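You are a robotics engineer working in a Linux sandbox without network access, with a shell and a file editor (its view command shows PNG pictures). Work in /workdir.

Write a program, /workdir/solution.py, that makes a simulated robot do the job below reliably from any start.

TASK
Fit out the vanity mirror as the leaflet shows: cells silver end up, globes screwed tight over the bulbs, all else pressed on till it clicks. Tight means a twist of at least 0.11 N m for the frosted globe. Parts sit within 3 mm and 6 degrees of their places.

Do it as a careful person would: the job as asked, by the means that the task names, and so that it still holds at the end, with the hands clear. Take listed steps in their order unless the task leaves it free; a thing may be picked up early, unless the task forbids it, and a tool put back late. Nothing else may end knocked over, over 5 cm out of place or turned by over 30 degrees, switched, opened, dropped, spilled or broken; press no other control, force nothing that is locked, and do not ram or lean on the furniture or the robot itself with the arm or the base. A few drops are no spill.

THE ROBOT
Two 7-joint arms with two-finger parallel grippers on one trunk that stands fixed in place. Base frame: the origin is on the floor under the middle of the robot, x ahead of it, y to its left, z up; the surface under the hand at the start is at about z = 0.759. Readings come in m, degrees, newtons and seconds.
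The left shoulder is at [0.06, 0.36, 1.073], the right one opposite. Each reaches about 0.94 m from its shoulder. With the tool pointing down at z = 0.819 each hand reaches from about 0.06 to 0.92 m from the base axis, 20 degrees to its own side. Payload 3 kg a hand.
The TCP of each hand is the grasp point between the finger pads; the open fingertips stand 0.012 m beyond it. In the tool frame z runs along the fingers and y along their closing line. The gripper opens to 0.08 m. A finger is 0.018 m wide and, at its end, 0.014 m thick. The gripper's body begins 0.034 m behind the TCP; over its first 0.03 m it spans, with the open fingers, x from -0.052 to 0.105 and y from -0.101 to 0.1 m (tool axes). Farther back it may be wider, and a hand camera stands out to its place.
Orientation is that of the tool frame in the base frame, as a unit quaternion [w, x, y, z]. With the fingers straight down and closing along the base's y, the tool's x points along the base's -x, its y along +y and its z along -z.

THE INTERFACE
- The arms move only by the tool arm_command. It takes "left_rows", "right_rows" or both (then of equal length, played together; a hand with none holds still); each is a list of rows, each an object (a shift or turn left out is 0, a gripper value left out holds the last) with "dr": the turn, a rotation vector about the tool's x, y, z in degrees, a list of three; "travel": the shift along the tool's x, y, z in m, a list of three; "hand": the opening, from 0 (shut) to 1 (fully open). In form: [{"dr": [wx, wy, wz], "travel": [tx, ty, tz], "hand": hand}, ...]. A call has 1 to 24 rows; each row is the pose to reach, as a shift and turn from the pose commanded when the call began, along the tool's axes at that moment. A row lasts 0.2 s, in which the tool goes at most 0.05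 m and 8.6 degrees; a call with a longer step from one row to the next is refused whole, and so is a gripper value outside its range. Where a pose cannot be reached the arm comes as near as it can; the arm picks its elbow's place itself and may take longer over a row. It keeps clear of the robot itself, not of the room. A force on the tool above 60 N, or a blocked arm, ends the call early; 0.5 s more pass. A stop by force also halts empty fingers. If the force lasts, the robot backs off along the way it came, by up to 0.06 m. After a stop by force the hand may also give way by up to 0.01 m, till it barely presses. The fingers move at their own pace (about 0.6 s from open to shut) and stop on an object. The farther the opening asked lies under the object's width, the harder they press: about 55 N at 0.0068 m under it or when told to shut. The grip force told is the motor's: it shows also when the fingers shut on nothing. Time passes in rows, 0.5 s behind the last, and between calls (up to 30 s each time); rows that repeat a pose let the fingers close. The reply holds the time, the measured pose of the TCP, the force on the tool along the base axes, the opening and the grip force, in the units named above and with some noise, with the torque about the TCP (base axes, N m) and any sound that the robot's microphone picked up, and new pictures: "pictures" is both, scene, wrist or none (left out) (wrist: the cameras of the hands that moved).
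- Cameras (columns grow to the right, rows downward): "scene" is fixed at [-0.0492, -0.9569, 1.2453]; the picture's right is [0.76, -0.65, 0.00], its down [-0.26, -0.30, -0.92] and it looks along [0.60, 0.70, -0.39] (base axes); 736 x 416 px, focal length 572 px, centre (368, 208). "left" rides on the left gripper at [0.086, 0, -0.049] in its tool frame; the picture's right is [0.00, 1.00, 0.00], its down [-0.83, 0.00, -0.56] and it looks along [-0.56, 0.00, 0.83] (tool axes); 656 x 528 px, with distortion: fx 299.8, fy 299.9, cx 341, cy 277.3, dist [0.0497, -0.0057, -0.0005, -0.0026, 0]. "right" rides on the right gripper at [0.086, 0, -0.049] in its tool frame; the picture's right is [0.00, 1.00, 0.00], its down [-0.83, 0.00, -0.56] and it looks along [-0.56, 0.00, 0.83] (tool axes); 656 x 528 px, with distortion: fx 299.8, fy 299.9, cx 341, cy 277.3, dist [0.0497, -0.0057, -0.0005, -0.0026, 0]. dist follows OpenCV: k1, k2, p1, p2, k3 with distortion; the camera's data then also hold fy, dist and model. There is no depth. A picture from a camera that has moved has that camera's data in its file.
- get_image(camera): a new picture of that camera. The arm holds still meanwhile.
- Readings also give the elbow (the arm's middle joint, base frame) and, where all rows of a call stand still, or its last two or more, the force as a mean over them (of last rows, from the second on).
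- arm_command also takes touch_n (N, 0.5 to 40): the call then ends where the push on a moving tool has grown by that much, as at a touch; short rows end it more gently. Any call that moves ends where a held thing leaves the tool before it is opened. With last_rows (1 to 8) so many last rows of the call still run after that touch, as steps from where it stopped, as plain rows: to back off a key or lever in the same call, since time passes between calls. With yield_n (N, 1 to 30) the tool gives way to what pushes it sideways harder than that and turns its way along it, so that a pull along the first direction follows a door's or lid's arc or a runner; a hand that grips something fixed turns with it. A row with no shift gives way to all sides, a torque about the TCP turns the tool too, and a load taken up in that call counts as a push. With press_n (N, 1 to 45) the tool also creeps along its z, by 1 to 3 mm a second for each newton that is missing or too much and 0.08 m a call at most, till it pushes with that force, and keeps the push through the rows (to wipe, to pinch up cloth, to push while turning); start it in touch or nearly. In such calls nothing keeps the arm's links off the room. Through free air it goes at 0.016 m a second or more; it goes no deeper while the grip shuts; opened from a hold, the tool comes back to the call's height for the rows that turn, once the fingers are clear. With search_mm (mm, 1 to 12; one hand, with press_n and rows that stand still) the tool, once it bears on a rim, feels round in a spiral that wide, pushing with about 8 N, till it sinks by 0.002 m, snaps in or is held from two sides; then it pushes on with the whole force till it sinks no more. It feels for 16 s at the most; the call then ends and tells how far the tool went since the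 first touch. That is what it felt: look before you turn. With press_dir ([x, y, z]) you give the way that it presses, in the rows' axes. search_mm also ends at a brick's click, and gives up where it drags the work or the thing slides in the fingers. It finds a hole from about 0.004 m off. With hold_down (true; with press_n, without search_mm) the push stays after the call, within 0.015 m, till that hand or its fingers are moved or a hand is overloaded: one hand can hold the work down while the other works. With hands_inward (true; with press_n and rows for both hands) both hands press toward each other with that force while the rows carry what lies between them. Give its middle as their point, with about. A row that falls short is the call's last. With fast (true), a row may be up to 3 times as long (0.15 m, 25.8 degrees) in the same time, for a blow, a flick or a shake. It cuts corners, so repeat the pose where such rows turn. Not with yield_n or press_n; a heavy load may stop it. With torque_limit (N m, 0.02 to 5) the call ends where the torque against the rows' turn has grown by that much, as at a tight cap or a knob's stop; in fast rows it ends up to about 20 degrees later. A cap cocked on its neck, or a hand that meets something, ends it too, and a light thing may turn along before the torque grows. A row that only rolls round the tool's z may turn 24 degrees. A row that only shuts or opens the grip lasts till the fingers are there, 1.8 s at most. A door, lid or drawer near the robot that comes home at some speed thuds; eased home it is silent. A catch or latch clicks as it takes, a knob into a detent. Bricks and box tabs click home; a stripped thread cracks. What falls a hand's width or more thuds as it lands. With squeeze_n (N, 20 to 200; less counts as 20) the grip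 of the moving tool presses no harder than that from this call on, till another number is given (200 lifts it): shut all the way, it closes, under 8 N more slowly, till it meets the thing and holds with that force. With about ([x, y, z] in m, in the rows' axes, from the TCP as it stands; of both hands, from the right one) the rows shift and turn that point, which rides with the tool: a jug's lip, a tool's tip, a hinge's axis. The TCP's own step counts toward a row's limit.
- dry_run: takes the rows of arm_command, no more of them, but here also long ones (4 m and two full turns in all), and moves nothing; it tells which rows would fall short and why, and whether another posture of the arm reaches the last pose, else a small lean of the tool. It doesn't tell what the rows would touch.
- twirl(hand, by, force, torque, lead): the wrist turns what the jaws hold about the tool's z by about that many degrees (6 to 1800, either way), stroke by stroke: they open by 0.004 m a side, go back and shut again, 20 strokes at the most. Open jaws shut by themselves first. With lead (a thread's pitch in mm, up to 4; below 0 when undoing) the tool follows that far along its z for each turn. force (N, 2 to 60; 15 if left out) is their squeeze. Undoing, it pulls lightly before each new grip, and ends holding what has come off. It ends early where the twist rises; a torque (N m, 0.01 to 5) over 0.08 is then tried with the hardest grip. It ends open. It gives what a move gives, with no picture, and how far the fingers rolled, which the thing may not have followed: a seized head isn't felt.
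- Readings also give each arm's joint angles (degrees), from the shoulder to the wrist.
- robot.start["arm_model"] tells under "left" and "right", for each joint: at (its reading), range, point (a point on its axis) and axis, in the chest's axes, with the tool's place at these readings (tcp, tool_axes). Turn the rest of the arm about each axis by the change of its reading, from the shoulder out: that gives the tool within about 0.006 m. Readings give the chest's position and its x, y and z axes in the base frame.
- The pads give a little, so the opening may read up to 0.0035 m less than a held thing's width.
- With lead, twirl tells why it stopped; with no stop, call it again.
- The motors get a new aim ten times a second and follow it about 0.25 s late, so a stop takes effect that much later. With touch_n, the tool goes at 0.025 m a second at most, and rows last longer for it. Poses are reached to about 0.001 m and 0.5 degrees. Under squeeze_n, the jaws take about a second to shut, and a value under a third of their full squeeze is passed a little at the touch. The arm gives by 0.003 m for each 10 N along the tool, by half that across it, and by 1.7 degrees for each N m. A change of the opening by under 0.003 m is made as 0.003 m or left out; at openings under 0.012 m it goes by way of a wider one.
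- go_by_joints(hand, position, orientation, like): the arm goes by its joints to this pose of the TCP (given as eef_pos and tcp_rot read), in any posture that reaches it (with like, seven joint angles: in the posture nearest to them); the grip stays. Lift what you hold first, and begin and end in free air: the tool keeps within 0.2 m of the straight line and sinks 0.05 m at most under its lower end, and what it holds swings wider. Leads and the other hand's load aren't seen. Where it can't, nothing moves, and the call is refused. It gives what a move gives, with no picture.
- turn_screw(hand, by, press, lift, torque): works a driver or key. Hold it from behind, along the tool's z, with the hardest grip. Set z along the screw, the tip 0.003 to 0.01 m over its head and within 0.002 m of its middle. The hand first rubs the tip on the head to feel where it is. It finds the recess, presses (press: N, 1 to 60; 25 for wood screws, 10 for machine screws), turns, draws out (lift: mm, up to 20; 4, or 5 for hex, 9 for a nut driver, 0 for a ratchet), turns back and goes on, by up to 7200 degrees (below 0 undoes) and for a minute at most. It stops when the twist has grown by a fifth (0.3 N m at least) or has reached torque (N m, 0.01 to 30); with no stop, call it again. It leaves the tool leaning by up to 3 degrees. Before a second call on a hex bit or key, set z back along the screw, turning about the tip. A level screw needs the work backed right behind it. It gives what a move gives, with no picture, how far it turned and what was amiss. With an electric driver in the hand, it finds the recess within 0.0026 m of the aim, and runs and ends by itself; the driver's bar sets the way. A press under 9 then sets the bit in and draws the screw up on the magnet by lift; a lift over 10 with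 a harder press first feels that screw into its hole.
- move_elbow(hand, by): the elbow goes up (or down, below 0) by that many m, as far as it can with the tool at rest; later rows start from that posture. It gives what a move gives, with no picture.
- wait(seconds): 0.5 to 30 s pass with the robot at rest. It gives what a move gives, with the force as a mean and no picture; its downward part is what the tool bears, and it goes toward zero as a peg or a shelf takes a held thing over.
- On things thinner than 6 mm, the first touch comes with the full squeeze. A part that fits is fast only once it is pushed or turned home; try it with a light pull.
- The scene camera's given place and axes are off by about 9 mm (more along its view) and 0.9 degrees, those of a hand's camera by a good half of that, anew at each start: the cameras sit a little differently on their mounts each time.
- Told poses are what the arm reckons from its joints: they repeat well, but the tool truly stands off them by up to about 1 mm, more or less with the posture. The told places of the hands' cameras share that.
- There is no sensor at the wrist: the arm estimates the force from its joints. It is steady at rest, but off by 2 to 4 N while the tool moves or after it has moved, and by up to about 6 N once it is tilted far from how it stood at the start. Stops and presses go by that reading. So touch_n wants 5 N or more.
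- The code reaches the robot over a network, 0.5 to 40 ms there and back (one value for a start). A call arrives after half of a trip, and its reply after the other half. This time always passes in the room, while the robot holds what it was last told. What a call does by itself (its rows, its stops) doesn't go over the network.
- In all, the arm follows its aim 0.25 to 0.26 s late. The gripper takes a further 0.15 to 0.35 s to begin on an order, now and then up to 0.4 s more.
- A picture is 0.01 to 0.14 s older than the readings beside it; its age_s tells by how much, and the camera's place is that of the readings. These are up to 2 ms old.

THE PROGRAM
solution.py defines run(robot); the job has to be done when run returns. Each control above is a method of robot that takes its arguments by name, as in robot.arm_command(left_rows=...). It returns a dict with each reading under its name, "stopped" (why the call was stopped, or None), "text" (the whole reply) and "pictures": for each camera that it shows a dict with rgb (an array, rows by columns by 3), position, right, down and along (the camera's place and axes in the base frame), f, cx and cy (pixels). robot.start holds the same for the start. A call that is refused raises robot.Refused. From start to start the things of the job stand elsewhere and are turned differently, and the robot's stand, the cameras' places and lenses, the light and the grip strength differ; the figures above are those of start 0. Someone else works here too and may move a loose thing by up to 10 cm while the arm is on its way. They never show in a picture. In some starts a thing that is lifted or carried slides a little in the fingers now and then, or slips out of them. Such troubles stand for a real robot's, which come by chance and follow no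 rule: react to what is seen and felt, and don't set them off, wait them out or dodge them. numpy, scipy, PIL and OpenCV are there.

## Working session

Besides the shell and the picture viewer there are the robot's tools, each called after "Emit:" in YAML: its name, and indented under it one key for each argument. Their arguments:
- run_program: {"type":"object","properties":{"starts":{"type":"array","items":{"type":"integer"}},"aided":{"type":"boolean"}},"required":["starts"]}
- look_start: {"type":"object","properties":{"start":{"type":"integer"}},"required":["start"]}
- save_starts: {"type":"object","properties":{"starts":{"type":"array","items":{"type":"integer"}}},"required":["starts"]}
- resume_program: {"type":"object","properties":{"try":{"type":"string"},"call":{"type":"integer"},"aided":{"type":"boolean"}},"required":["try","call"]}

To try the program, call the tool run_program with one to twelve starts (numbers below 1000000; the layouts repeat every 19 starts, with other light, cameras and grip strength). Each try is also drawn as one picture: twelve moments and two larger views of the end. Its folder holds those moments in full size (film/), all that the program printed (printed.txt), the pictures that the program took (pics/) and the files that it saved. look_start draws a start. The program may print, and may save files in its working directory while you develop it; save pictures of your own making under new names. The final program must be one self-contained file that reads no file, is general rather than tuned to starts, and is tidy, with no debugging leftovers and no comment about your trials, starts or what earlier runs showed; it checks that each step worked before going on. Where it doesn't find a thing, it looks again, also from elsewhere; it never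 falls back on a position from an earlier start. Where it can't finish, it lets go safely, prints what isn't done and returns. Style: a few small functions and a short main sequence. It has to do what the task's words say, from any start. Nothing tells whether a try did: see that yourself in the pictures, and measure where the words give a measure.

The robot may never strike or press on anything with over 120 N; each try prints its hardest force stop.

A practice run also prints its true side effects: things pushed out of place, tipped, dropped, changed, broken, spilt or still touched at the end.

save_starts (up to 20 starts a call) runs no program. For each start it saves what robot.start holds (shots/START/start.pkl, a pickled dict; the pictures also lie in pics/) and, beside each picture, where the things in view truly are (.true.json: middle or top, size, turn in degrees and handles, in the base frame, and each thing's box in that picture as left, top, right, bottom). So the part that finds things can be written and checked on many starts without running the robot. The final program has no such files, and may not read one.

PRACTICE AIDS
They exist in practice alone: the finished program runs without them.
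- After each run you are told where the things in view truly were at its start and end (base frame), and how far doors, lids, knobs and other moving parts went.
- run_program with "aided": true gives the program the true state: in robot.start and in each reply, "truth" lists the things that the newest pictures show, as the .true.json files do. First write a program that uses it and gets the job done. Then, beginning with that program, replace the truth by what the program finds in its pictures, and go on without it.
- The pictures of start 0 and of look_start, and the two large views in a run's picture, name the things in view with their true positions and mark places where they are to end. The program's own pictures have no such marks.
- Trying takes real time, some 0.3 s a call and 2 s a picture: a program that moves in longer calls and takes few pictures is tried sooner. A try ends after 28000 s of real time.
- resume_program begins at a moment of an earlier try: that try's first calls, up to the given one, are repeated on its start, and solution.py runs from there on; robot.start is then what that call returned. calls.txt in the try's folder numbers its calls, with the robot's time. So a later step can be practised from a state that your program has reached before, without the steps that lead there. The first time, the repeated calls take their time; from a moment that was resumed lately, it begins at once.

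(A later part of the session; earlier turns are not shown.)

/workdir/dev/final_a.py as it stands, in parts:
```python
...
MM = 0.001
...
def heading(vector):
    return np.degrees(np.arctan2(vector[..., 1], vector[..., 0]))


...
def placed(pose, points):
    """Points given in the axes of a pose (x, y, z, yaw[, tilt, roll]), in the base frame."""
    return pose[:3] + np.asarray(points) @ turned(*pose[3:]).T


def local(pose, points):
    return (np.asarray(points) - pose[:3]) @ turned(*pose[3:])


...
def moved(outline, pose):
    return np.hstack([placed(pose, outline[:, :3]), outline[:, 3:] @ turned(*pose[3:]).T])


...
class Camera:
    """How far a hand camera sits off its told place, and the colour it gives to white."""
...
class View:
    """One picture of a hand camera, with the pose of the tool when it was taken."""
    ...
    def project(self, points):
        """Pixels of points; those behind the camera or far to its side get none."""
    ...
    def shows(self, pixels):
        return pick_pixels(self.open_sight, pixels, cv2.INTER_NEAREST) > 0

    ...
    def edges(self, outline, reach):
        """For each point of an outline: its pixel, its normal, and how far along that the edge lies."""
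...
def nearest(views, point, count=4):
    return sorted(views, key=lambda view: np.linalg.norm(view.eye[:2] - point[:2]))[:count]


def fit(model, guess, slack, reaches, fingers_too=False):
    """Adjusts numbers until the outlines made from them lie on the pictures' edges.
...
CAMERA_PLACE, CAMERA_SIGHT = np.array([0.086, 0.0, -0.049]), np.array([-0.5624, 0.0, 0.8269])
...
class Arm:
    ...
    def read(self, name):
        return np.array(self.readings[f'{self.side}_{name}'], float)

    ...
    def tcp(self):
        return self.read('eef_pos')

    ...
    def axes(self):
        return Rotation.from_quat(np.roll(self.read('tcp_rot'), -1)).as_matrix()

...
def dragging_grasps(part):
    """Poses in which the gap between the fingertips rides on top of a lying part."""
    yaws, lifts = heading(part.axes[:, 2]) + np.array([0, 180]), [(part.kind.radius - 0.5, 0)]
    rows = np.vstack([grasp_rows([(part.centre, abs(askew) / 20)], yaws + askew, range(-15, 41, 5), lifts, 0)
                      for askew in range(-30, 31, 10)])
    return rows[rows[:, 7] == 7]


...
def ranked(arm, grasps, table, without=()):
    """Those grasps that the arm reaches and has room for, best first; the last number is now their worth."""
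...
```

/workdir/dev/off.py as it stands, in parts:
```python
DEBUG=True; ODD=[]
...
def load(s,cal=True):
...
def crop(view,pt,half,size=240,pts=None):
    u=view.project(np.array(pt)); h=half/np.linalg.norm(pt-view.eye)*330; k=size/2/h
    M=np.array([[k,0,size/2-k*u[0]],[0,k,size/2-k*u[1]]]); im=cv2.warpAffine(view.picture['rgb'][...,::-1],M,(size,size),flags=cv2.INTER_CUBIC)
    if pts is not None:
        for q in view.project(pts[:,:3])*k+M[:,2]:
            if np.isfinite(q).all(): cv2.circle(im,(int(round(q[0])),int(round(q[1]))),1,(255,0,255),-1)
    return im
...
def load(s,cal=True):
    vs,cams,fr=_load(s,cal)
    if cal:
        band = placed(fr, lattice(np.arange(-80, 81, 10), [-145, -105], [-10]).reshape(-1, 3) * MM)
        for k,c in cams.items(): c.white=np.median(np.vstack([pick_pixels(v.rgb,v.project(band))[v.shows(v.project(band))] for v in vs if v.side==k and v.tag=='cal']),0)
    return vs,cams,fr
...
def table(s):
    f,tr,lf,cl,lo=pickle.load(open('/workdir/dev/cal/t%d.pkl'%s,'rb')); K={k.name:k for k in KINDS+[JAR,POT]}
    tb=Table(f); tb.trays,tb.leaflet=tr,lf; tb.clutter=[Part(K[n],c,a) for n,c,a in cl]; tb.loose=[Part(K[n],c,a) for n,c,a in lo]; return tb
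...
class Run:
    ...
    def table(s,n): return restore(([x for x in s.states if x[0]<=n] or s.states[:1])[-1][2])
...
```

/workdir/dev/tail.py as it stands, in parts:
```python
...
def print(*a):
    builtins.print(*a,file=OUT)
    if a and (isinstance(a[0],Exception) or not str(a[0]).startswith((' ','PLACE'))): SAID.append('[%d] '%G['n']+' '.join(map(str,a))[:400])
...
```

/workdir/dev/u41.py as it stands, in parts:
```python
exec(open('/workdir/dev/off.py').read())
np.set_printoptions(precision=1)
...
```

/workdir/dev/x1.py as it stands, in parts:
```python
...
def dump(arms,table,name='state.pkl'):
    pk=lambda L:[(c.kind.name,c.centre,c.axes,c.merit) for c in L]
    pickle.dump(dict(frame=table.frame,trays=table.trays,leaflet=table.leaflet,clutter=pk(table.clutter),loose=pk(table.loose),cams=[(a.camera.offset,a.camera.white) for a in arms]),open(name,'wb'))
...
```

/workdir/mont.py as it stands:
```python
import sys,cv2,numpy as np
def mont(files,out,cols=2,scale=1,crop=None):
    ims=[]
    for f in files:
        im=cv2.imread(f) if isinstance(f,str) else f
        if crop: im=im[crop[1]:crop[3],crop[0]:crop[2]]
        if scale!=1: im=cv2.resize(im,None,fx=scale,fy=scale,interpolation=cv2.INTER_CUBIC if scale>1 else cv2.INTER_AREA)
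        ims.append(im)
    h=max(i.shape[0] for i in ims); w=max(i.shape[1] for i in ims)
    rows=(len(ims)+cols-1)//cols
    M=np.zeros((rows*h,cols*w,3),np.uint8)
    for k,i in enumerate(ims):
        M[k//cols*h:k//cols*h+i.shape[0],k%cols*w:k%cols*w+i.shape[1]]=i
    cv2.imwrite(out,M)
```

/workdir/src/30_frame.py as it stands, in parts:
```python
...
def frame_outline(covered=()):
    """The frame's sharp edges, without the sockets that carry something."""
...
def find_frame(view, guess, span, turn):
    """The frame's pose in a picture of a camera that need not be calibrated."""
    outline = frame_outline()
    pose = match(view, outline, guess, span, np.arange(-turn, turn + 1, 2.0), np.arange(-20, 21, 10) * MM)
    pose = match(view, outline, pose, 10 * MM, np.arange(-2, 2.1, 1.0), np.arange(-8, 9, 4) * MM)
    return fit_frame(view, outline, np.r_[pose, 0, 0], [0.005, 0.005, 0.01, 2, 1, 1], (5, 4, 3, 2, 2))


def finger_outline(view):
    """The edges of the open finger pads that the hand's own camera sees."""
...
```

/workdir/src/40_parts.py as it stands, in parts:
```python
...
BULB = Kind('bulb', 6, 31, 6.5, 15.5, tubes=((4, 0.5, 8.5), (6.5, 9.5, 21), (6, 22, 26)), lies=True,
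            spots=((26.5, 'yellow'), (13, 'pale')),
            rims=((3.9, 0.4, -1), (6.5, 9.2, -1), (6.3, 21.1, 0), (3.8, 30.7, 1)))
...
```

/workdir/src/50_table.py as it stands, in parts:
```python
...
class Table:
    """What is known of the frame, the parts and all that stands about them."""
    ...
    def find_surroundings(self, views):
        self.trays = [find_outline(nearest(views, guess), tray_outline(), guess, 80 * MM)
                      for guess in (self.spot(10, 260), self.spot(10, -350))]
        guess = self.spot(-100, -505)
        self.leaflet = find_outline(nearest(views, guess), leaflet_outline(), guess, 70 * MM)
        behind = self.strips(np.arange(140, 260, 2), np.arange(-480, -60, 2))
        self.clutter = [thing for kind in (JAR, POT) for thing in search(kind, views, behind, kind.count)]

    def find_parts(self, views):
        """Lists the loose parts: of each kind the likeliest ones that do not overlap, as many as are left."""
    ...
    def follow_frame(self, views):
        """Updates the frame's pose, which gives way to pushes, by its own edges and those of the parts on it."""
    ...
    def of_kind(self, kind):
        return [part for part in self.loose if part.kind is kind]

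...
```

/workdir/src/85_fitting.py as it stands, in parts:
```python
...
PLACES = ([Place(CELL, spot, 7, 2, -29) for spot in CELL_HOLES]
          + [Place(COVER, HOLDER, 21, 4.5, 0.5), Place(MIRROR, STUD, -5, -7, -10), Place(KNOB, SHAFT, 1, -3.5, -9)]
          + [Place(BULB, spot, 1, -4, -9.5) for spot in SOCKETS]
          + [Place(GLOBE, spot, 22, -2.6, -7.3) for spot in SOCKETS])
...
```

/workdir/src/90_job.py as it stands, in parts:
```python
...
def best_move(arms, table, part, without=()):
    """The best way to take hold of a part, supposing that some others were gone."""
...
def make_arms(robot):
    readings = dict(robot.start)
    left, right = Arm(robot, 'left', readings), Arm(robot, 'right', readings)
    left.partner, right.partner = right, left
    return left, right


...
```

```bash
cd /workdir && cat runs/040_start70/pics/985_left.json; echo; ls runs/040_start70/pics | grep png | sort -n | tr '\n' ' ' | sed 's/.png//g; s/_left/L/g; s/_right/R/g'; echo; ls runs/041_start70/pics | grep png | sort -n | tr '\n' ' '; cmp runs/040_start70/pics/005_left.png runs/041_start70/pics/005_left.png
```

```text
{"position": [0.5294, 0.6088, 1.0213], "right": [0.2207, 0.9753, 0.0044], "down": [0.922, -0.2102, 0.3252], "along": [0.3181, -0.0678, -0.9456], "f": 299.8, "cx": 341.0, "cy": 277.3, "fy": 299.9, "dist": [0.0497, -0.0057, -0.0005, -0.0026, 0], "model": "radial", "age_s": 0.015}
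000L 000R 000_scene 003L 006L 008L 012L 014L 017L 021L 023L 027L 029L 031L 038R 040R 044R 046R 050R 053R 057R 059R 067L 069L 079L 082L 097L 101L 103L 113L 115L 131L 135L 137L 146L 148L 163L 170L 172L 176L 178L 180L 187R 189R 192R 195R 204R 206R 213R 215R 236L 239L 248L 250L 257L 260L 262L 271R 273R 295L 297L 305L 307L 323L 326L 328L 336L 338L 367L 373R 376R 381R 383R 394L 396L 399L 401L 403L 410R 412R 415R 417R 426R 428R 435L 437L 447R 449R 461L 463L 466L 468L 470L 476R 478R 481R 484R 491L 493L 500L 502L 524R 526R 539L 541L 543L 558L 560L 572L 575L 577L 598R 600R 606R 608R 621L 623L 625L 637L 639L 669L 676R 678R 683R 685R 692L 694L 712R 714R 726L 728L 730L 742L 744L 756L 762R 764R 780R 782R 789R 791R 803L 805L 807L 822L 824L 834L 840L 842L 845L 847L 849L 855R 857R 860R 862R 869L 871L 874L 876L 878L 884R 886R 889R 891R 897L 899L 902L 904L 906L 913R 915R 918R 920R 926L 928L 931L 933L 935L 941R 943R 946R 948R 955L 957L 960L 962L 964L 970R 972R 975R 977R 983L 985L 988L 990L 992L 998R 1000R 1004R 1006R 1012L 1014L 1017L 1019L 1021L 1027R 1029R 1032R 1034R 1040L 1042L 1045L 1047L 1050L 1056R 1058R 1061R 1063R 1069L 1071L 1074L 1076L 1078L 1084R 1086R 1089R 1091R 
000_left.png 000_right.png 000_scene.png 003_left.png 006_left.png 008_left.png 012_left.png 014_left.png 017_left.png 021_left.png 023_left.png 027_left.png 029_left.png 031_left.png 038_right.png 040_right.png 044_right.png 046_right.png 050_right.png 053_right.png 057_right.png 059_right.png cmp: runs/040_start70/pics/005_left.png: No such file or directory
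```

```bash
cd /workdir && cat >> dev/off.py <<'E'
import json
IN_TOOL=np.array([[0,1,0],[-0.8269,0,-0.5624],[-0.5624,0,0.8269]]).T
class Raw:
    """pictures of a run without a dev log"""
    def __init__(s,name):
        s.dir='/workdir/runs/'+name; s.cams={'left':Camera(),'right':Camera()}
        s.files={int(os.path.basename(f).split('_')[0]):f for f in glob.glob(s.dir+'/pics/*.png') if '/000_' not in f}; s.ns=sorted(s.files)
    def side(s,n): return 'left' if 'left' in os.path.basename(s.files[n]) else 'right'
    def view(s,n,w=0.0799):
        f=s.files[n]; p={k:(np.array(x) if isinstance(x,list) else x) for k,x in json.load(open(f[:-3]+'json')).items()}
        p['rgb']=cv2.imread(f)[...,::-1].copy(); told=np.stack([p['right'],p['down'],p['along']],1); R=Rotation.from_matrix(told@IN_TOOL.T).as_matrix()
        v=View(s.cams[s.side(n)],p,p['position']-R@CAMERA_PLACE,R,w); v.n=n; return v
    def calibrate(s):
        c=s.dir+'/rawcal.pkl'
        i=[s.side(n) for n in s.ns].index('right'); L,Rr=s.ns[i-10:i],s.ns[i:i+8]; s.survey=L[5:]+Rr[4:]
        if not os.path.exists(c):
            v=s.view(s.ns[i-11]); fr=find_frame(v,np.array([v.tcp[0]+0.08,v.tcp[1],0.793,0]),0.18,24)[0][:4]
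            fr=calibrate([s.view(n,0.0799 if k<2 else 0.04) for k,n in enumerate(L[:5])],fr)
            calibrate([s.view(n,0.0799 if k<2 else 0.04) for k,n in enumerate(Rr[:4])],fr)
            pickle.dump((fr,{k:(x.offset,x.white) for k,x in s.cams.items()}),open(c,'wb'))
        fr,cs=pickle.load(open(c,'rb'))
        for k,(o,w) in cs.items(): s.cams[k].offset,s.cams[k].white=o,w
        return fr
def show(t): print('LOOSE',[(p.kind.name[:3],round(float(p.merit),2),*(local(t.frame,p.centre)[:2]*1e3).round().astype(int).tolist()) for p in t.loose])
class Rb: start={}
E
cat > dev/u42.py <<'E'
exec(open('/workdir/dev/off.py').read())
np.set_printoptions(precision=1)
arms=make_arms(Rb); r=Raw('040_start70'); fr=r.calibrate(); t=Table(fr); K=[1e3,1e3,1e3,1]
print({k:c.offset*1e3 for k,c in r.cams.items()})
vs=[r.view(n) for n in r.survey]; t.find_surroundings(vs); t.find_parts(vs); show(t)
t.fitted=PLACES[:10]
for n0 in (840,869,897):
    i=r.ns.index(n0); vs=[r.view(n) for n in r.ns[i:i+9]]
    t.follow_frame(nearest(vs,t.frame,3)); t.find_surroundings(vs); t.find_parts(vs); show(t)
    print(t.frame*K,t.trays[0]*K,t.leaflet*K,t.top,[(local(t.frame,c.centre)/MM) for c in t.clutter])
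    for b in t.of_kind(BULB):
        m=best_move(arms,t,b); print(local(t.trays[0],b.centre)/MM,heading(b.axes[:,2]), m and (m.worth,m.purpose,m.arm.side,m.grasp[3:]))
E
time python dev/u42.py; sed -n 770,800p runs/040_start70/calls.txt | tr '\n' ';'
```

```text
  calibration share 0.87 5
  calibration share 0.73 4
{'left': array([ 1.2, -3.3,  0.2,  7.9, -8.9, -0.7]), 'right': array([ 0.2, -0.6, -0.1,  1.1,  4. ,  1.1])}
LOOSE [('glo', 0.92, 4, -340), ('glo', 0.91, 25, 189), ('glo', 0.91, 7, -260), ('glo', 0.91, 32, 349), ('glo', 0.89, 28, 269), ('glo', 0.88, 2, -420), ('bul', 0.83, 138, 303), ('bul', 0.82, -66, 252), ('bul', 0.82, -92, -226), ('bul', 0.79, 80, -238), ('cel', 0.77, 103, 341), ('cov', 0.76, 86, 186), ('bul', 0.66, -27, 192), ('bul', 0.6, -100, -363), ('cel', 0.58, 90, 256), ('mag', 0.54, 65, -383), ('kno', 0.51, -51, -279)]
LOOSE [('glo', 0.93, 7, -259), ('glo', 0.91, 24, 189), ('glo', 0.91, 31, 348), ('glo', 0.91, 2, -419), ('glo', 0.9, 4, -339), ('glo', 0.88, 28, 269), ('bul', 0.81, 137, 303)]
[594.7 226.8 788.9   2.6] [620.2 496.4 755.9   0.1] [ 507.6 -267.4  755.9    0.9] 0.7555541645642886 [array([ 210.7, -138.7,   18.2]), array([ 210.1, -400.7,    3. ]), array([ 214.2, -300.5,    3.4])]
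[97.3 39.2  6.3] 85.01569312066658 (np.float64(-0.5996498558198434), 'carry', 'left', array([355. ,   0. ,   0. ,  31. ,   4. ,  -0.6]))
LOOSE [('glo', 0.94, 2, -419), ('glo', 0.93, 4, -339), ('glo', 0.92, 28, 269), ('glo', 0.9, 6, -259), ('glo', 0.9, 25, 189), ('glo', 0.89, 32, 348), ('bul', 0.78, 137, 303)]
[594.5 226.7 788.7   2.7] [620.  496.4 755.7   0. ] [ 507.1 -267.2  755.7    0.9] 0.7555541645642886 [array([ 212.9, -139.8,   18.6]), array([ 210.5, -400.9,    2.8]), array([ 214.3, -300.9,    3.8])]
[97.6 39.3  6.4] 84.74369014522075 (np.float64(-0.2487321206434553), 'carry', 'left', array([354.7,   0. ,   0. ,  31. ,   4. ,  -0.2]))
LOOSE [('glo', 0.94, 7, -259), ('glo', 0.92, 28, 268), ('glo', 0.91, 24, 188), ('glo', 0.91, 31, 348), ('glo', 0.87, 4, -339), ('glo', 0.83, 2, -419), ('bul', 0.81, 137, 303)]
[594.7 227.  789.3   2.6] [620.2 496.4 756.3   0.1] [ 510.9 -261.9  756.3    0.8] 0.7555541645642886 [array([ 211.7, -138.1,   17.9]), array([ 213.8, -300.7,    3.5]), array([ 209.6, -400.6,    3.2])]
[97.6 39.1  5.5] 84.51973715103917 (np.float64(-0.8406437325057581), 'carry', 'left', array([354.5,   0. ,   0. ,  31. ,   4. ,  -0.8]))
770 1519.2 s arm_command;771 1519.9 s arm_command;772 1520.6 s arm_command;773 1521.9 s arm_command;774 1523.0 s arm_command;775 1523.1 s get_image;776 1526.3 s arm_command;777 1528.8 s arm_command;778 1534.5 s go_by_joints;779 1536.0 s arm_command;780 1539.2 s arm_command;781 1539.2 s get_image;782 1541.1 s arm_command;783 1541.1 s get_image;784 1546.4 s arm_command;785 1547.2 s arm_command;786 1547.2 s get_image;787 1548.7 s arm_command;788 1548.7 s get_image;789 1550.5 s arm_command;790 1550.5 s get_image;791 1555.8 s arm_command;792 1557.8 s arm_command;793 1559.4 s go_by_joints;794 1560.9 s arm_command;795 1565.0 s arm_command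;796 1565.1 s get_image;797 1566.5 s arm_command;798 1566.6 s get_image;799 1572.0 s arm_command;800 1572.7 s arm_command;
real	1m2.242s
user	1m2.364s
sys	0m0.398s
```

```bash
cd /workdir && for n in 003_left 006_left 017_left 046_right; do cmp runs/040_start70/pics/$n.png runs/041_start70/pics/$n.png; cat runs/04[01]_start70/pics/$n.json | cut -c1-140; echo; done; python - <<'E'
import pickle
print([round(l['w'],5) for l in pickle.load(open('/workdir/runs/041_start70/log.pkl','rb'))['looks']])
E
diff runs/040_start70/solution.py dev/final_a.py && echo same
cat > dev/u43.py <<'E'
exec(open('/workdir/dev/off.py').read())
np.set_printoptions(precision=1)
arms=make_arms(Rb); r=Raw('040_start70'); fr=r.calibrate(); q=Run('041_start70'); r.cams=q.cams; t=q.table(50); K=[1e3,1e3,1e3,1]
vs=[r.view(n) for n in r.survey]; t.find_surroundings(vs); t.find_parts(vs); show(t)
t.fitted=PLACES[:10]
for n0 in (840,869,897):
    i=r.ns.index(n0); vs=[r.view(n) for n in r.ns[i:i+9]]
    t.follow_frame(nearest(vs,t.frame,3)); t.find_surroundings(vs); t.find_parts(vs); show(t)
    print(t.frame*K,t.trays[0]*K,t.leaflet*K,t.top)
    for b in t.of_kind(BULB):
        m=best_move(arms,t,b); print(local(t.trays[0],b.centre)/MM,heading(b.axes[:,2]), m and (m.worth,m.purpose,m.arm.side,m.grasp[3:]), len(ranked(arms[0],dragging_grasps(b),t,[b])))
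E
python dev/u43.py
```

```text
runs/040_start70/pics/003_left.png runs/041_start70/pics/003_left.png differ: byte 202989, line 771
{"position": [0.4553, 0.2, 1.1538], "right": [-0.0026, 1.0, 0.0032], "down": [0.9684, 0.0017, 0.2497], "along": [0.2497, 0.0038, -0.9684], "

runs/040_start70/pics/006_left.png runs/041_start70/pics/006_left.png differ: byte 46, line 3
{"position": [0.56, 0.1973, 1.0453], "right": [-0.0508, 0.9987, -0.002], "down": [0.986, 0.0504, 0.1593], "along": [0.1592, 0.0061, -0.9872]

runs/040_start70/pics/017_left.png runs/041_start70/pics/017_left.png differ: byte 45, line 3
{"position": [0.5433, 0.0983, 1.0109], "right": [0.0704, 0.9436, 0.3236], "down": [0.9662, -0.1452, 0.2132], "along": [0.2481, 0.2977, -0.92

runs/040_start70/pics/046_right.png runs/041_start70/pics/046_right.png differ: byte 44, line 3
{"position": [0.5084, 0.0584, 0.9814], "right": [-0.5396, 0.8419, -0.0041], "down": [0.7305, 0.4707, 0.4949], "along": [0.4186, 0.264, -0.86

[0.0799, 0.0799, 0.0799, 0.04, 0.04, 0.04, 0.0799, 0.0799, 0.0799, 0.0799, 0.0799, 0.0799, 0.0799, 0.04, 0.04, 0.0799, 0.0799, 0.0799, 0.0799]
same
LOOSE [('glo', 0.92, 4, -340), ('glo', 0.92, 7, -260), ('glo', 0.91, 32, 349), ('glo', 0.9, 1, -420), ('glo', 0.9, 25, 189), ('glo', 0.89, 28, 269), ('bul', 0.84, -98, -363), ('bul', 0.83, -92, -225), ('bul', 0.82, 137, 303), ('bul', 0.81, -66, 253), ('bul', 0.81, 81, -238), ('cel', 0.74, 103, 342), ('cov', 0.69, 86, 187), ('mag', 0.68, 65, -382), ('bul', 0.62, -27, 192), ('cel', 0.55, 90, 256), ('kno', 0.48, -51, -279)]
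LOOSE [('glo', 0.92, 7, -259), ('glo', 0.9, 2, -419), ('glo', 0.89, 4, -339), ('glo', 0.89, 31, 348), ('glo', 0.88, 24, 189), ('glo', 0.87, 28, 268), ('bul', 0.79, 137, 303)]
[594.6 226.9 790.7   2.6] [620.2 496.4 757.7   0.1] [ 508.  -264.6  757.7    1. ] 0.7571018709600571
[97.  39.2  6.3] 85.0649944902659 (np.float64(-1.7715752047201239), 'carry', 'left', array([355.1,   0. ,   0. ,  31. ,   4. ,  -1.8])) 0
LOOSE [('glo', 0.92, 28, 269), ('glo', 0.91, 2, -419), ('glo', 0.9, 7, -259), ('glo', 0.89, 4, -339), ('glo', 0.89, 25, 189), ('glo', 0.87, 32, 348), ('bul', 0.76, 137, 303)]
[594.5 226.8 790.6   2.7] [620.1 496.4 757.6   0.1] [ 507.7 -265.   757.6    1.1] 0.7571018709600571
[97.3 39.3  6.5] 84.87207237504491 (np.float64(-1.1518414983219052), 'carry', 'left', array([354.9,   0. ,   0. ,  31. ,   4. ,  -1.2])) 0
LOOSE [('glo', 0.93, 5, -339), ('glo', 0.93, 8, -259), ('glo', 0.92, 32, 348), ('glo', 0.9, 28, 269), ('glo', 0.9, 2, -419), ('glo', 0.88, 25, 189), ('bul', 0.77, 137, 303)]
[594.1 226.8 790.    2.6] [620. 496. 757.   0.] [ 508.  -265.1  757.     0.9] 0.7571018709600571
[97.6 39.8  6.6] 85.51883092020702 (np.float64(0.7970976885274471), 'carry', 'left', array([355.5,   0. ,   0. ,  31. ,   4. ,   0.8])) 0
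```

```bash
cd /workdir && cat > dev/u44.py <<'E'
exec(open('/workdir/dev/off.py').read())
np.set_printoptions(precision=2)
for name in ('041_start70','041_start68'):
  q=Run(name)
  for n in list(q.looks)[1::6]:
    v=q.view(n); print((v.picture['position']-v.tcp)@v.axes/MM, Rotation.from_matrix((v.axes.T@v.told)@IN_TOOL.T).as_rotvec()*1e3)
E
python dev/u44.py
```

```text
[ 85.55   0.41 -47.18] [-1.4  -1.05 -1.26]
[ 85.51   0.1  -47.57] [-0.9   0.11 -1.59]
[ 86.83   0.21 -49.  ] [0.49 1.62 0.2 ]
[ 85.54   0.23 -47.35] [-0.72 -0.33  0.34]
[ 85.67  -0.17 -47.46] [ 0.05 -0.34 -1.76]
[ 86.6   -0.07 -49.08] [-0.96  0.67 -0.63]
```

```bash
cd /workdir && sed -i "s/p\['position'\]-R@CAMERA_PLACE/p['position']-R@np.array({'left':[85.6,0.1,-47.4],'right':[86.7,0.1,-49.0]}[s.side(n)])*MM/" dev/off.py && rm runs/040_start70/rawcal.pkl && cat > dev/u45.py <<'E'
exec(open('/workdir/dev/off.py').read())
np.set_printoptions(precision=1)
r=Raw('040_start70'); fr=r.calibrate(); K=[1e3,1e3,1e3,1]
print(fr*K,{k:c.offset*1e3 for k,c in r.cams.items()})
rng=np.random.default_rng(0)
for k in range(8):
    r.cams['right']=Camera()
    vs=[r.view(n,0.0799 if k<2 else 0.04) for k,n in enumerate((38,40,44,46))]
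    g=fr+rng.normal(size=4)*[3e-4,3e-4,3e-4,0.1]
    print([round(find_frame(v,g,35*MM,2)[1],2) for v in vs],calibrate(vs,g)*K,r.cams['right'].offset*1e3,r.cams['right'].white)
E
time python dev/u45.py
```

```text
  calibration share 0.88 5
  calibration share 0.70 4
[594.6 226.3 790.1   2.7] {'left': array([ 1.1, -2.7, -1.4,  7.9, -8.5, -0.9]), 'right': array([ -2.2,  -0.8,   1.7,   3.4,  14.1, -27.7])}
  calibration share 0.70 4
[np.float64(0.7), np.float64(0.73), np.float64(0.83), np.float64(0.82)] [590.5 225.7 790.5   4.7] [ -2.4  -0.7   1.5   3.6  15.2 -30.9] [217.6 212.  202.5]
  calibration share 0.70 4
[np.float64(0.7), np.float64(0.74), np.float64(0.83), np.float64(0.82)] [590.5 225.7 790.5   4.6] [ -2.4  -0.8   1.5   3.5  15.1 -30.5] [217.6 212.  202.5]
  calibration share 0.70 4
[np.float64(0.7), np.float64(0.73), np.float64(0.83), np.float64(0.82)] [590.8 225.7 790.4   4.5] [ -2.2  -0.8   1.6   3.3  14.1 -27.9] [217.6 212.  202.5]
  calibration share 0.70 4
[np.float64(0.69), np.float64(0.73), np.float64(0.82), np.float64(0.82)] [590.7 225.7 790.4   4.5] [ -2.3  -0.8   1.6   3.5  14.3 -28.5] [217.6 212.  202.5]
  calibration share 0.70 4
[np.float64(0.7), np.float64(0.73), np.float64(0.83), np.float64(0.82)] [590.6 225.7 790.5   4.6] [ -2.3  -0.8   1.6   3.4  14.6 -29.1] [217.6 212.  202.5]
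  calibration share 0.70 4
[np.float64(0.7), np.float64(0.74), np.float64(0.82), np.float64(0.82)] [590.7 225.7 790.4   4.6] [ -2.3  -0.8   1.6   3.4  14.5 -29. ] [217.6 212.  202.5]
  calibration share 0.70 4
[np.float64(0.7), np.float64(0.73), np.float64(0.83), np.float64(0.82)] [590.8 225.7 790.4   4.5] [ -2.2  -0.8   1.6   3.4  14.2 -28.2] [217.6 212.  202.6]
  calibration share 0.70 4
[np.float64(0.7), np.float64(0.73), np.float64(0.83), np.float64(0.82)] [590.5 225.7 790.5   4.6] [ -2.4  -0.8   1.5   3.4  14.9 -30.1] [217.6 212.  202.5]
real	0m38.274s
user	0m40.699s
sys	0m0.936s
```

```bash
cd /workdir && python dev/u42.py 2>&1 | cut -c1-260 | tail -8; grep -H "calibrated" runs/*/log.txt | sed 's/runs.//; s/.log.txt: *calibrated//' | awk '{gsub(/[\[\]]/," "); print}' | awk '$2=="left"{x=$3;y=$4;z=$5;a=$6} $2=="right"{printf "%s %.1f %.1f %.1f %.2f; ", $1,$3-x,$4-y,$5-z,($6-a)/1000}'; echo; ls -d runs/*/pics | wc -l; du -sh runs; df -h /workdir | tail -1
```

```text
[594.6 226.8 790.6   2.6] [620.2 496.4 757.6   0.1] [ 512.8 -269.2  757.6    2.7] 0.7571371882626085 [array([ 209.6, -135.2,   17.6]), array([ 211.9, -396. ,    0.4]), array([ 213.3, -295.8,    0.7])]
[97.1 39.1  6.2] 84.81220211586823 None
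LOOSE [('glo', 0.92, 28, 269), ('glo', 0.9, 25, 189), ('glo', 0.88, 32, 348), ('bul', 0.81, 137, 303), ('glo', 0.59, 4, -420), ('glo', 0.53, 5, -341), ('glo', 0.51, 4, -260)]
[594.5 226.7 790.5   2.7] [620.  496.4 757.5   0.1] [ 513.8 -268.7  757.5    1.7] 0.7571371882626085 [array([ 210.5, -135.3,   16.9]), array([ 212. , -396.1,    0.8]), array([ 213.4, -296. ,    1. ])]
[97.5 39.2  6.4] 84.79694381043065 (np.float64(-0.5223937998044705), 'carry', 'left', array([354.8,   0. ,   0. ,  31. ,   4. ,  -0.5]))
LOOSE [('glo', 0.92, 31, 348), ('glo', 0.92, 28, 268), ('glo', 0.91, 24, 189), ('bul', 0.81, 137, 303), ('glo', 0.54, 5, -340), ('glo', 0.48, 4, -419), ('glo', 0.46, 5, -259)]
[594.5 226.8 790.6   2.6] [620.2 496.4 757.6   0.1] [ 512.9 -269.   757.6    2.8] 0.7571371882626085 [array([ 209.7, -135.5,   18. ]), array([ 211.6, -396. ,    0.7]), array([ 215.1, -296.5,    0.1])]
[97.5 39.2  6. ] 84.65564008739504 None
019_start38 0.8 -0.5 -0.4 -0.33; 019_start39 0.0 0.9 -0.3 0.28; 019_start40 0.1 0.5 0.6 0.24; 019_start41 -0.4 0.5 -0.3 0.29; 022_start40 0.5 0.2 0.6 0.18; 022_start41 -0.5 0.5 -0.3 0.35; 022_start43 0.1 0.0 -0.7 0.12; 022_start44 -0.1 -0.4 -0.8 0.31; 022_start46 -0.1 0.2 -0.3 0.01; 022_start47 -1.2 -0.4 -0.3 -0.15; 022_start48 0.7 0.4 0.3 -0.23; 027_start41 0.4 0.2 0.0 -0.27; 027_start45 0.4 0.5 0.8 -0.04; 027_start49 0.3 -0.1 -0.3 -0.12; 027_start50 0.2 0.2 -0.5 0.02; 027_start51 0.5 -0.2 0.4 0.00; 027_start52 0.6 0.4 0.0 -0.15; 027_start53 0.4 0.0 0.2 -0.07; 027_start54 -1.2 0.0 -3.7 0.47; 034_start55 -0.6 1.2 -0.4 -0.25; 034_start56 0.0 0.6 0.0 0.05; 034_start57 -0.4 0.3 -0.1 -0.06; 034_start58 0.5 -0.4 0.4 -0.12; 034_start59 0.8 0.7 0.6 0.12; 034_start60 0.5 0.4 1.0 -0.01; 034_start61 0.2 0.1 -0.3 0.13; 034_start62 0.7 0.1 1.4 -0.07; 035_start56 0.1 0.5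 0.2 -0.00; 035_start58 0.6 -0.5 0.3 -0.04; 041_start68 -0.5 0.1 -0.7 -0.09; 041_start70 -0.6 0.1 -0.8 -0.07; 
60
3.8G	runs
/dev/vda        252G  5.3G   76G   7% /
```

```bash
cd /workdir && cat > dev/u46.py <<'E'
exec(open('/workdir/dev/off.py').read())
r=Raw('040_start70'); fr=r.calibrate(); bad=r.cams['right'].offset.copy(); good=Run('041_start70').cams['right'].offset
rows=[]
for off in (bad,good):
    r.cams['right'].offset=off; ims=[]
    for k,n in enumerate((38,40,44,46)):
        v=r.view(n,0.0799 if k<2 else 0.04)
        for s in (-1,1): ims.append(crop(v,v.tcp+v.axes@[0,s*(v.opening/2+0.005),0],0.018,190,finger_outline(v)[::4]))
    rows.append(np.hstack(ims))
cv2.imwrite('/workdir/v/c70.png',np.vstack(rows))
E
python dev/u46.py
```

```text
(no output)
```

View /workdir/v/c70.png

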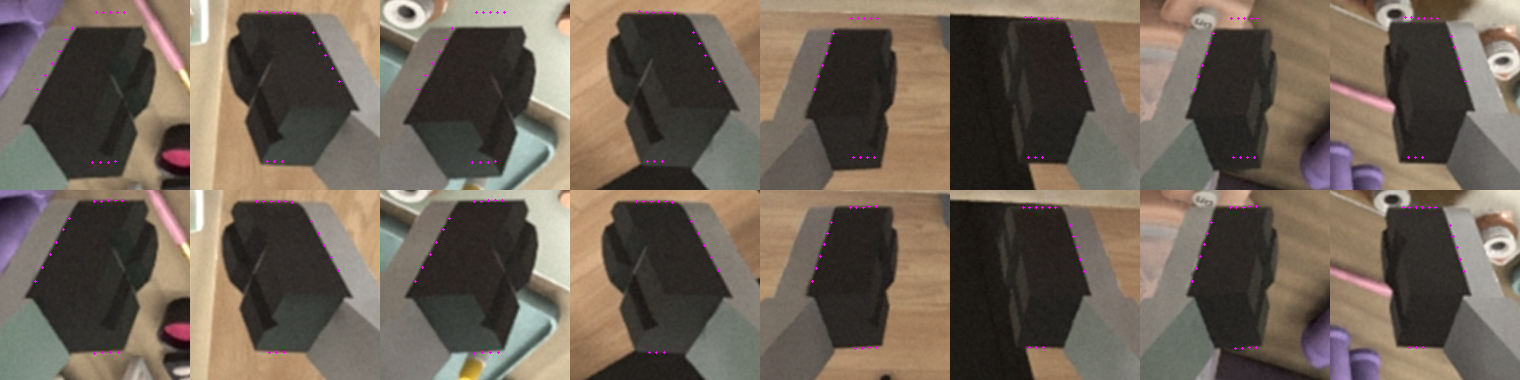

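```bash
cd /workdir && cat > dev/u47.py <<'E'
exec(open('/workdir/dev/off.py').read()); DEBUG=False
np.set_printoptions(precision=1)
def variant(found,guess,weight):
    camera, outline = found[0][0].camera, frame_outline()
    shown = [view.shows(pixels) for view, pixels in found]
    fingers = [(view, finger_outline(view), True) for view, _ in found]
    slack = np.r_[0.01, 0.01, 0.01, 1.0, [0.006] * 3, [0.01] * 3]
    def misses(numbers):
        camera.offset = numbers[4:]
        return np.concatenate([(view.project(placed(numbers[:4], outline[:, :3])) - pixels)[inside].ravel()
                               for (view, pixels), inside in zip(found, shown)]+[(numbers/slack)[4:].repeat(weight)])
    def model(numbers):
        camera.offset = numbers[4:10]
        return fingers + [(view, moved(outline, numbers[:4] + [*arm_error, 0]), inside)
                          for (view, _), arm_error, inside in zip(found, numbers[10:].reshape(-1, 3), shown)]
    rough = least_squares(misses, np.r_[guess, np.zeros(6)], x_scale=slack, loss='soft_l1').x
    camera.offset=rough[4:]; a=np.vstack([v.project(o[:,:3]) for v,o,_ in fingers])
    errors = np.ones(3 * len(found))
    numbers, share = fit(model, np.r_[rough, 0 * errors], np.r_[slack, 0.25 * MM * errors], (7, 5, 4, 3, 2, 2), True)
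    camera.offset = numbers[4:10]; b=np.vstack([v.project(o[:,:3]) for v,o,_ in fingers])
    fs=np.mean([np.abs(v.edges(o,3)[2])<1.5 for v,o,_ in fingers])
    return numbers,share,fs,np.linalg.norm(a-b,axis=1).max()
for name in sys.argv[1:]:
    r=Raw(name); q=Run(name) if os.path.exists(r.dir+'/log.pkl') else None
    i=[r.side(n) for n in r.ns].index('right')
    def V(j,w):
        v=r.view(r.ns[j],w)
        if q: l=list(q.looks.values())[j]; v.tcp,v.axes,v.opening=l['p'],l['R'],l['w']
        return v
    v=V(i-11,0.0799); fr=find_frame(v,np.array([v.tcp[0]+0.08,v.tcp[1],0.793,0]),0.18,24)[0][:4]; res={}
    for side,js in (('left',range(i-10,i-5)),('right',range(i,i+4))):
        vs=[V(j,0.0799 if k<2 else 0.04) for k,j in enumerate(js)]
        found=[(v,*find_frame(v,fr,35*MM,2)) for v in vs]; found=[(v,v.project(placed(p,frame_outline()[:,:3]))) for v,p,s in found if s>0.4]
        res[side]=[variant(found,fr,w) for w in (0,30)]; fr=res['left'][1][0][:4]
    print(name,' | '.join(' '.join('%.2f/%.2f/%4.1f'%x[1:] for x in (a,b))+' d '+' '.join('%4.1f'%x for x in (b[0]-a[0])[:4]*[1e3,1e3,1e3,1]) for a,b in zip(res['left'],res['right'])),flush=True)
E
(python dev/u47.py $(cd runs; ls -d 040_* 041_* 027_*) > /tmp/a.txt 2>&1 &) ; python dev/u47.py $(cd runs; ls -d 034_* 035_* 022_*) > /tmp/b.txt 2>&1; sleep 45; cat /tmp/a.txt /tmp/b.txt
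```

```text
Traceback (most recent call last):
  File "/workdir/dev/u47.py", line 35, in <module>
    print(name,' | '.join(' '.join('%.2f/%.2f/%4.1f'%x[1:] for x in (a,b))+' d '+' '.join('%4.1f'%x for x in (b[0]-a[0])[:4]*[1e3,1e3,1e3,1]) for a,b in zip(res['left'],res['right'])),flush=True)
               ~~~~~~~~~~^^^^^^^^^^^^^^^^^^^^^^^^^^^^^^^^^^^^^^^^^^^^^^^^^^^^^^^^^^^^^^^^^^^^^^^^^^^^^^^^^^^^^^^^^^^^^^^^^^^^^^^^^^^^^^^^^^^^^^^^^^^^^^^^^^^^^^^^^^^^^^^^^^^^^^^^^^^^^^
  File "/workdir/dev/u47.py", line 35, in <genexpr>
    print(name,' | '.join(' '.join('%.2f/%.2f/%4.1f'%x[1:] for x in (a,b))+' d '+' '.join('%4.1f'%x for x in (b[0]-a[0])[:4]*[1e3,1e3,1e3,1]) for a,b in zip(res['left'],res['right'])),flush=True)
                                                                                                              ~~~~^~~~~
ValueError: operands could not be broadcast together with shapes (22,) (25,) 
Traceback (most recent call last):
  File "/workdir/dev/u47.py", line 35, in <module>
    print(name,' | '.join(' '.join('%.2f/%.2f/%4.1f'%x[1:] for x in (a,b))+' d '+' '.join('%4.1f'%x for x in (b[0]-a[0])[:4]*[1e3,1e3,1e3,1]) for a,b in zip(res['left'],res['right'])),flush=True)
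               ~~~~~~~~~~^^^^^^^^^^^^^^^^^^^^^^^^^^^^^^^^^^^^^^^^^^^^^^^^^^^^^^^^^^^^^^^^^^^^^^^^^^^^^^^^^^^^^^^^^^^^^^^^^^^^^^^^^^^^^^^^^^^^^^^^^^^^^^^^^^^^^^^^^^^^^^^^^^^^^^^^^^^^^^
  File "/workdir/dev/u47.py", line 35, in <genexpr>
    print(name,' | '.join(' '.join('%.2f/%.2f/%4.1f'%x[1:] for x in (a,b))+' d '+' '.join('%4.1f'%x for x in (b[0]-a[0])[:4]*[1e3,1e3,1e3,1]) for a,b in zip(res['left'],res['right'])),flush=True)
                                                                                                              ~~~~^~~~~
ValueError: operands could not be broadcast together with shapes (22,) (25,) 
```

```bash
cd /workdir && sed -i 's/(b\[0\]-a\[0\])\[:4\]/(b[0][:4]-a[0][:4])/' dev/u47.py; python dev/u47.py $(cd runs; ls -d 040_*/pics 041_*/pics 027_*/pics | cut -d/ -f1) > /tmp/a.txt 2>&1 & cd /workdir; python dev/u47.py $(cd runs; ls -d 034_*/pics 035_*/pics 022_*/pics| cut -d/ -f1) > /tmp/b.txt 2>&1; wait; cat /tmp/a.txt /tmp/b.txt
```

```text
027_start41 0.82/0.89/ 1.6 0.82/0.99/ 5.5 d  0.4  0.2  0.0 -0.3 | 0.82/0.89/ 1.5 0.82/0.99/ 6.1 d  0.4  0.2  0.0 -0.3
027_start45 0.85/0.96/ 0.5 0.84/1.00/ 8.1 d  0.4  0.5  0.8 -0.0 | 0.85/0.96/ 0.6 0.84/1.00/ 8.5 d  0.4  0.5  0.8 -0.0
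027_start49 0.80/0.96/ 2.6 0.85/0.98/13.8 d  0.3 -0.1 -0.3 -0.1 | 0.80/0.97/ 2.7 0.85/0.98/13.6 d  0.3 -0.1 -0.3 -0.1
027_start50 0.87/0.99/ 1.9 0.83/0.96/ 9.9 d  0.2  0.2 -0.5  0.0 | 0.86/0.99/ 1.8 0.83/0.96/ 9.8 d  0.2  0.2 -0.5  0.0
027_start51 0.85/0.99/ 2.2 0.81/0.97/ 6.4 d  0.5 -0.2  0.4  0.0 | 0.85/0.99/ 2.3 0.81/0.96/ 3.4 d  0.5 -0.2  0.4 -0.0
027_start52 0.85/0.92/ 1.6 0.77/0.96/ 9.4 d  0.6  0.4  0.1 -0.2 | 0.85/0.92/ 1.6 0.77/0.96/ 6.6 d  0.6  0.4  0.1 -0.2
027_start53 0.84/1.00/ 0.5 0.79/0.95/ 5.1 d  0.5  0.0  0.2 -0.1 | 0.84/1.00/ 0.7 0.79/0.95/ 5.3 d  0.5  0.0  0.2 -0.1
027_start54 0.85/0.98/ 2.2 0.75/0.44/ 7.3 d -1.2 -0.0 -3.7  0.5 | 0.85/0.98/ 2.4 0.79/0.96/14.4 d -0.4  0.1 -0.1 -0.2
040_start64 0.86/0.99/ 1.9 0.80/1.00/ 5.3 d -0.4  0.9 -0.1 -0.0 | 0.86/0.99/ 1.8 0.81/1.00/ 4.7 d -0.4  0.9 -0.1 -0.1
040_start65 0.81/0.59/ 4.7 0.78/0.99/ 9.1 d  1.3  0.3 -1.8 -0.2 | 0.81/0.59/ 4.6 0.78/0.99/ 5.8 d  1.3  0.3 -1.7 -0.2
040_start66 0.89/0.99/ 1.8 0.77/0.99/ 8.1 d  0.4 -0.7 -0.8 -0.0 | 0.89/0.99/ 1.7 0.78/0.99/ 3.9 d  0.4 -0.7 -0.8 -0.1
040_start67 0.89/0.99/ 1.5 0.85/0.99/ 7.9 d -0.1  0.2 -0.2 -0.1 | 0.89/0.99/ 1.5 0.85/0.99/ 6.9 d -0.1  0.2 -0.2 -0.1
040_start68 0.87/0.99/ 1.9 0.86/0.99/ 4.5 d -0.5 -0.0 -0.9 -0.1 | 0.87/0.99/ 1.8 0.86/0.99/ 6.0 d -0.5 -0.0 -0.9 -0.1
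040_start69 0.87/0.99/ 5.9 0.81/1.00/ 8.8 d -0.6  0.1  0.1 -0.1 | 0.86/0.99/ 5.7 0.80/1.00/ 8.6 d -0.6  0.1  0.1 -0.1
040_start70 0.88/1.00/ 2.5 0.71/0.38/ 7.1 d -4.2 -0.6  0.4  2.0 | 0.88/1.00/ 2.4 0.80/0.95/10.8 d -0.5 -0.1 -0.9 -0.1
040_start71 0.87/0.99/ 2.1 0.84/1.00/ 4.2 d -0.3  1.3  0.1 -0.2 | 0.87/0.99/ 2.0 0.85/1.00/ 4.4 d -0.3  1.3  0.1 -0.2
040_start72 0.82/0.96/ 2.1 0.80/0.99/ 4.9 d -0.2 -1.0 -0.3 -0.1 | 0.82/0.96/ 2.3 0.80/0.99/ 5.4 d -0.2 -1.0 -0.3 -0.1
041_start68 0.86/1.00/ 1.4 0.84/0.99/ 7.2 d -0.5  0.1 -0.7 -0.1 | 0.86/1.00/ 1.4 0.84/0.99/ 3.4 d -0.4  0.1 -0.7 -0.1
041_start70 0.84/0.98/ 3.8 0.73/0.89/ 6.6 d -0.5  0.1 -0.8 -0.1 | 0.84/0.98/ 3.6 0.73/0.88/ 5.2 d -0.5  0.1 -0.8 -0.1
022_start40 0.86/0.99/ 4.2 0.80/0.94/ 2.9 d  0.5  0.1  0.7  0.2 | 0.86/0.99/ 4.2 0.80/0.94/ 2.9 d  0.5  0.1  0.7  0.2
022_start41 0.82/0.92/ 2.1 0.81/0.72/ 3.1 d -0.4  0.5 -0.3  0.3 | 0.82/0.92/ 2.1 0.81/0.72/ 3.7 d -0.4  0.5 -0.3  0.3
022_start43 0.83/1.00/ 2.5 0.77/0.80/ 7.5 d  0.0 -0.0 -0.6  0.1 | 0.83/1.00/ 2.6 0.77/0.80/ 5.2 d  0.1 -0.0 -0.6  0.1
022_start44 0.87/0.99/ 0.6 0.84/0.90/13.6 d  0.2 -0.3 -0.6  0.1 | 0.87/0.99/ 0.8 0.84/0.95/10.9 d  0.3 -0.3 -0.6 -0.0
Traceback (most recent call last):
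  File "/workdir/dev/u47.py", line 25, in <module>
    i=[r.side(n) for n in r.ns].index('right')
ValueError: 'right' is not in list
```

```bash
cd /workdir && python - <<'E'
s=open('dev/u47.py').read()
s=s.replace("def variant(found,guess,weight):","def variant(found,guess,fixed,reaches):")
s=s.replace("+[(numbers/slack)[4:].repeat(weight)]","")
s=s.replace("    camera.offset=rough[4:];","    if fixed: rough=np.r_[guess,least_squares(lambda o: misses(np.r_[guess,o]), np.zeros(6), x_scale=slack[4:], loss='soft_l1').x]\n    camera.offset=rough[4:];")
s=s.replace("(7, 5, 4, 3, 2, 2), True)","reaches, True)")
s=s.replace("[variant(found,fr,w) for w in (0,30)]; fr=res['left'][1][0][:4]","[variant(found,fr,*w) for w in ((0,(16,12,9,7,5,4,3,2,2)),(0,(10,10,7,7,5,4,3,2,2)),(side=='right',(7,7,7,5,5,4,3,2,2)))]; fr=max(res['left'],key=lambda x:x[2])[0][:4]")
s=s.replace("'%.2f/%.2f/%4.1f'%x[1:]","'%.2f/%.2f'%x[1:3]")
open('dev/u48.py','w').write(s)
E
python dev/u48.py $(cd runs; ls -d 040_*/pics 041_*/pics 027_*/pics | cut -d/ -f1) > /tmp/a.txt 2>&1 & cd /workdir; python dev/u48.py $(cd runs; ls -d 034_*/pics 035_*/pics 022_start4[0134]/pics| cut -d/ -f1) > /tmp/b.txt 2>&1; wait; cat /tmp/a.txt /tmp/b.txt | sed 's/_start/ /; s/0\././g'
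```

```text
027 41 .82/.89 .82/.99 d  .4  .2  .0 -.3 | .82/.89 .82/.99 d  .4  .2  .0 -.3 | .82/.89 .82/.99 d  .4  .2  .0 -.3
027 45 .85/.96 .84/1.00 d  .4  .5  .8 -.0 | .85/.96 .84/1.00 d  .4  .5  .8 -.0 | .85/.96 .84/1.00 d  .4  .5  .8 -.0
027 49 .80/.97 .85/.98 d  .3 -.1 -.3 -.1 | .80/.96 .85/.98 d  .3 -.1 -.3 -.1 | .80/.96 .85/.98 d  .3 -.1 -.3 -.1
027 50 .87/.99 .83/.96 d  .2  .2 -.5  .0 | .87/.99 .83/.96 d  .2  .2 -.5  .0 | .87/.99 .83/.96 d  .3  .2 -.5 -.0
027 51 .85/.99 .81/.96 d  .5 -.2  .4  .0 | .85/.99 .81/.97 d  .5 -.2  .4  .0 | .85/.99 .81/.98 d  .6 -.2  .4 -.0
027 52 .85/.92 .77/.96 d  .6  .4  .1 -.2 | .85/.92 .78/.96 d  .6  .4  .1 -.2 | .85/.92 .77/.96 d  .6  .4  .1 -.1
027 53 .84/1.00 .79/.95 d  .5  .0  .2 -.1 | .84/1.00 .79/.95 d  .5  .0  .2 -.1 | .84/1.00 .79/.95 d  .4  .0  .2 -.1
027 54 .85/.98 .79/.96 d -.4  .1 -.1 -.2 | .85/.98 .80/.96 d -.4  .1 -.1 -.2 | .85/.98 .79/.96 d -.4  .1 -.1 -.2
040 64 .86/.99 .80/1.00 d -.4  .9 -.1 -.0 | .86/.99 .80/1.00 d -.4  .9 -.1 -.0 | .86/.99 .80/1.00 d -.4  .9 -.1 -.1
040 65 .87/.99 .78/.99 d  1.4  .2  .6 -.1 | .87/.99 .78/.99 d  1.4  .2  .6 -.1 | .81/.62 .78/.99 d  1.1  .4 -3.3 -.2
040 66 .89/.99 .77/.99 d  .4 -.7 -.8 -.0 | .89/.99 .77/.99 d  .4 -.7 -.8 -.0 | .89/.99 .78/.99 d  .4 -.7 -.8 -.1
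040 67 .89/.99 .85/.99 d -.1  .2 -.2 -.1 | .89/.99 .85/.99 d -.1  .2 -.2 -.1 | .89/.99 .85/.99 d -.1  .2 -.2 -.1
040 68 .87/.99 .86/.99 d -.5 -.0 -.9 -.1 | .87/.99 .86/.99 d -.5 -.0 -.9 -.1 | .87/.99 .86/.99 d -.5 -.0 -.9 -.2
040 69 .87/.99 .81/1.00 d -.6  .1  .1 -.1 | .86/.99 .81/1.00 d -.6  .1  .1 -.1 | .87/.99 .80/1.00 d -.6  .1  .1 -.1
040 70 .88/1.00 .80/.95 d -.5 -.1 -.9 -.1 | .88/1.00 .80/.95 d -.5 -.1 -.9 -.1 | .88/1.00 .80/.95 d -.5 -.1 -.9 -.1
040 71 .87/.99 .84/1.00 d -.3  1.3  .1 -.2 | .87/.99 .84/1.00 d -.3  1.3  .1 -.2 | .87/.99 .85/1.00 d -.3  1.3  .1 -.2
040 72 .82/.96 .80/.99 d -.2 -1.0 -.3 -.1 | .82/.96 .80/.99 d -.2 -1.0 -.3 -.1 | .82/.96 .80/.99 d -.2 -1.0 -.3 -.1
041 68 .86/1.00 .84/.99 d -.5  .1 -.7 -.1 | .86/1.00 .84/.99 d -.5  .1 -.7 -.1 | .86/1.00 .84/.99 d -.4  .1 -.7 -.1
041 70 .84/.98 .73/.88 d -.5  .1 -.8 -.1 | .84/.98 .73/.89 d -.5  .1 -.8 -.1 | .84/.98 .73/.88 d -.5  .1 -.8 -.1
022 40 .86/.99 .80/.94 d  .5  .1  .7  .2 | .86/.99 .79/.94 d  .5  .1  .7  .2 | .86/.99 .80/.94 d  .5  .1  .7  .2
022 41 .82/.92 .81/.72 d -.4  .5 -.3  .3 | .82/.92 .81/.72 d -.4  .5 -.3  .3 | .82/.92 .81/.72 d -.4  .5 -.3  .3
022 43 .83/1.00 .77/.80 d  .0 -.0 -.6  .1 | .83/1.00 .77/.80 d  .1 -.0 -.6  .1 | .83/1.00 .77/.80 d  .1 -.0 -.6  .1
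022 44 .87/.99 .83/.95 d  .4 -.3 -.6 -.0 | .87/.99 .84/.95 d  .4 -.3 -.6 -.0 | .87/.99 .84/.94 d  .3 -.3 -.6  .0
034 55 .80/.99 .76/.81 d -.6  1.1 -.5 -.3 | .80/.99 .76/.81 d -.6  1.1 -.5 -.3 | .80/.99 .76/.82 d -.5  1.2 -.4 -.3
034 56 .82/.85 .79/1.00 d  .1  .6  .0  .0 | .82/.85 .79/1.00 d  .1  .6  .0  .0 | .82/.85 .79/1.00 d  .1  .6  .0  .0
034 57 .80/.99 .74/1.00 d -.4  .3 -.1 -.1 | .80/.99 .74/1.00 d -.4  .3 -.1 -.1 | .80/.99 .75/1.00 d -.4  .3 -.1 -.1
034 58 .83/.99 .81/.90 d  .5 -.4  .4 -.1 | .82/.99 .81/.90 d  .5 -.4  .4 -.1 | .83/.99 .81/.89 d  .5 -.4  .4 -.1
034 59 .85/.99 .82/.89 d  .9  .6  .6  .1 | .85/.99 .83/.89 d  .9  .6  .6  .1 | .85/.99 .83/.89 d  .9  .6  .6  .1
034 60 .84/.98 .84/.92 d  .4  .4  1.0 -.0 | .84/.98 .84/.92 d  .4  .4  1.0 -.0 | .84/.98 .84/.92 d  .5  .4  1.0 -.0
034 61 .85/.93 .80/.96 d  .2  .1 -.3  .1 | .85/.93 .80/.96 d  .2  .1 -.3  .1 | .85/.93 .80/.96 d  .2  .1 -.3  .1
034 62 .83/.88 .81/.97 d  .7  .2  1.4 -.1 | .83/.88 .81/.97 d  .7  .1  1.4 -.1 | .83/.88 .82/.97 d  .7  .2  1.4 -.1
035 56 .83/.98 .77/1.00 d  .1  .5  .2 -.0 | .83/.98 .78/1.00 d  .1  .5  .2 -.0 | .83/.98 .77/1.00 d  .1  .5  .2 -.0
035 58 .81/1.00 .84/1.00 d  .6 -.5  .3 -.0 | .81/1.00 .83/1.00 d  .6 -.5  .3 -.0 | .81/1.00 .84/1.00 d  .6 -.5  .3 -.0
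```

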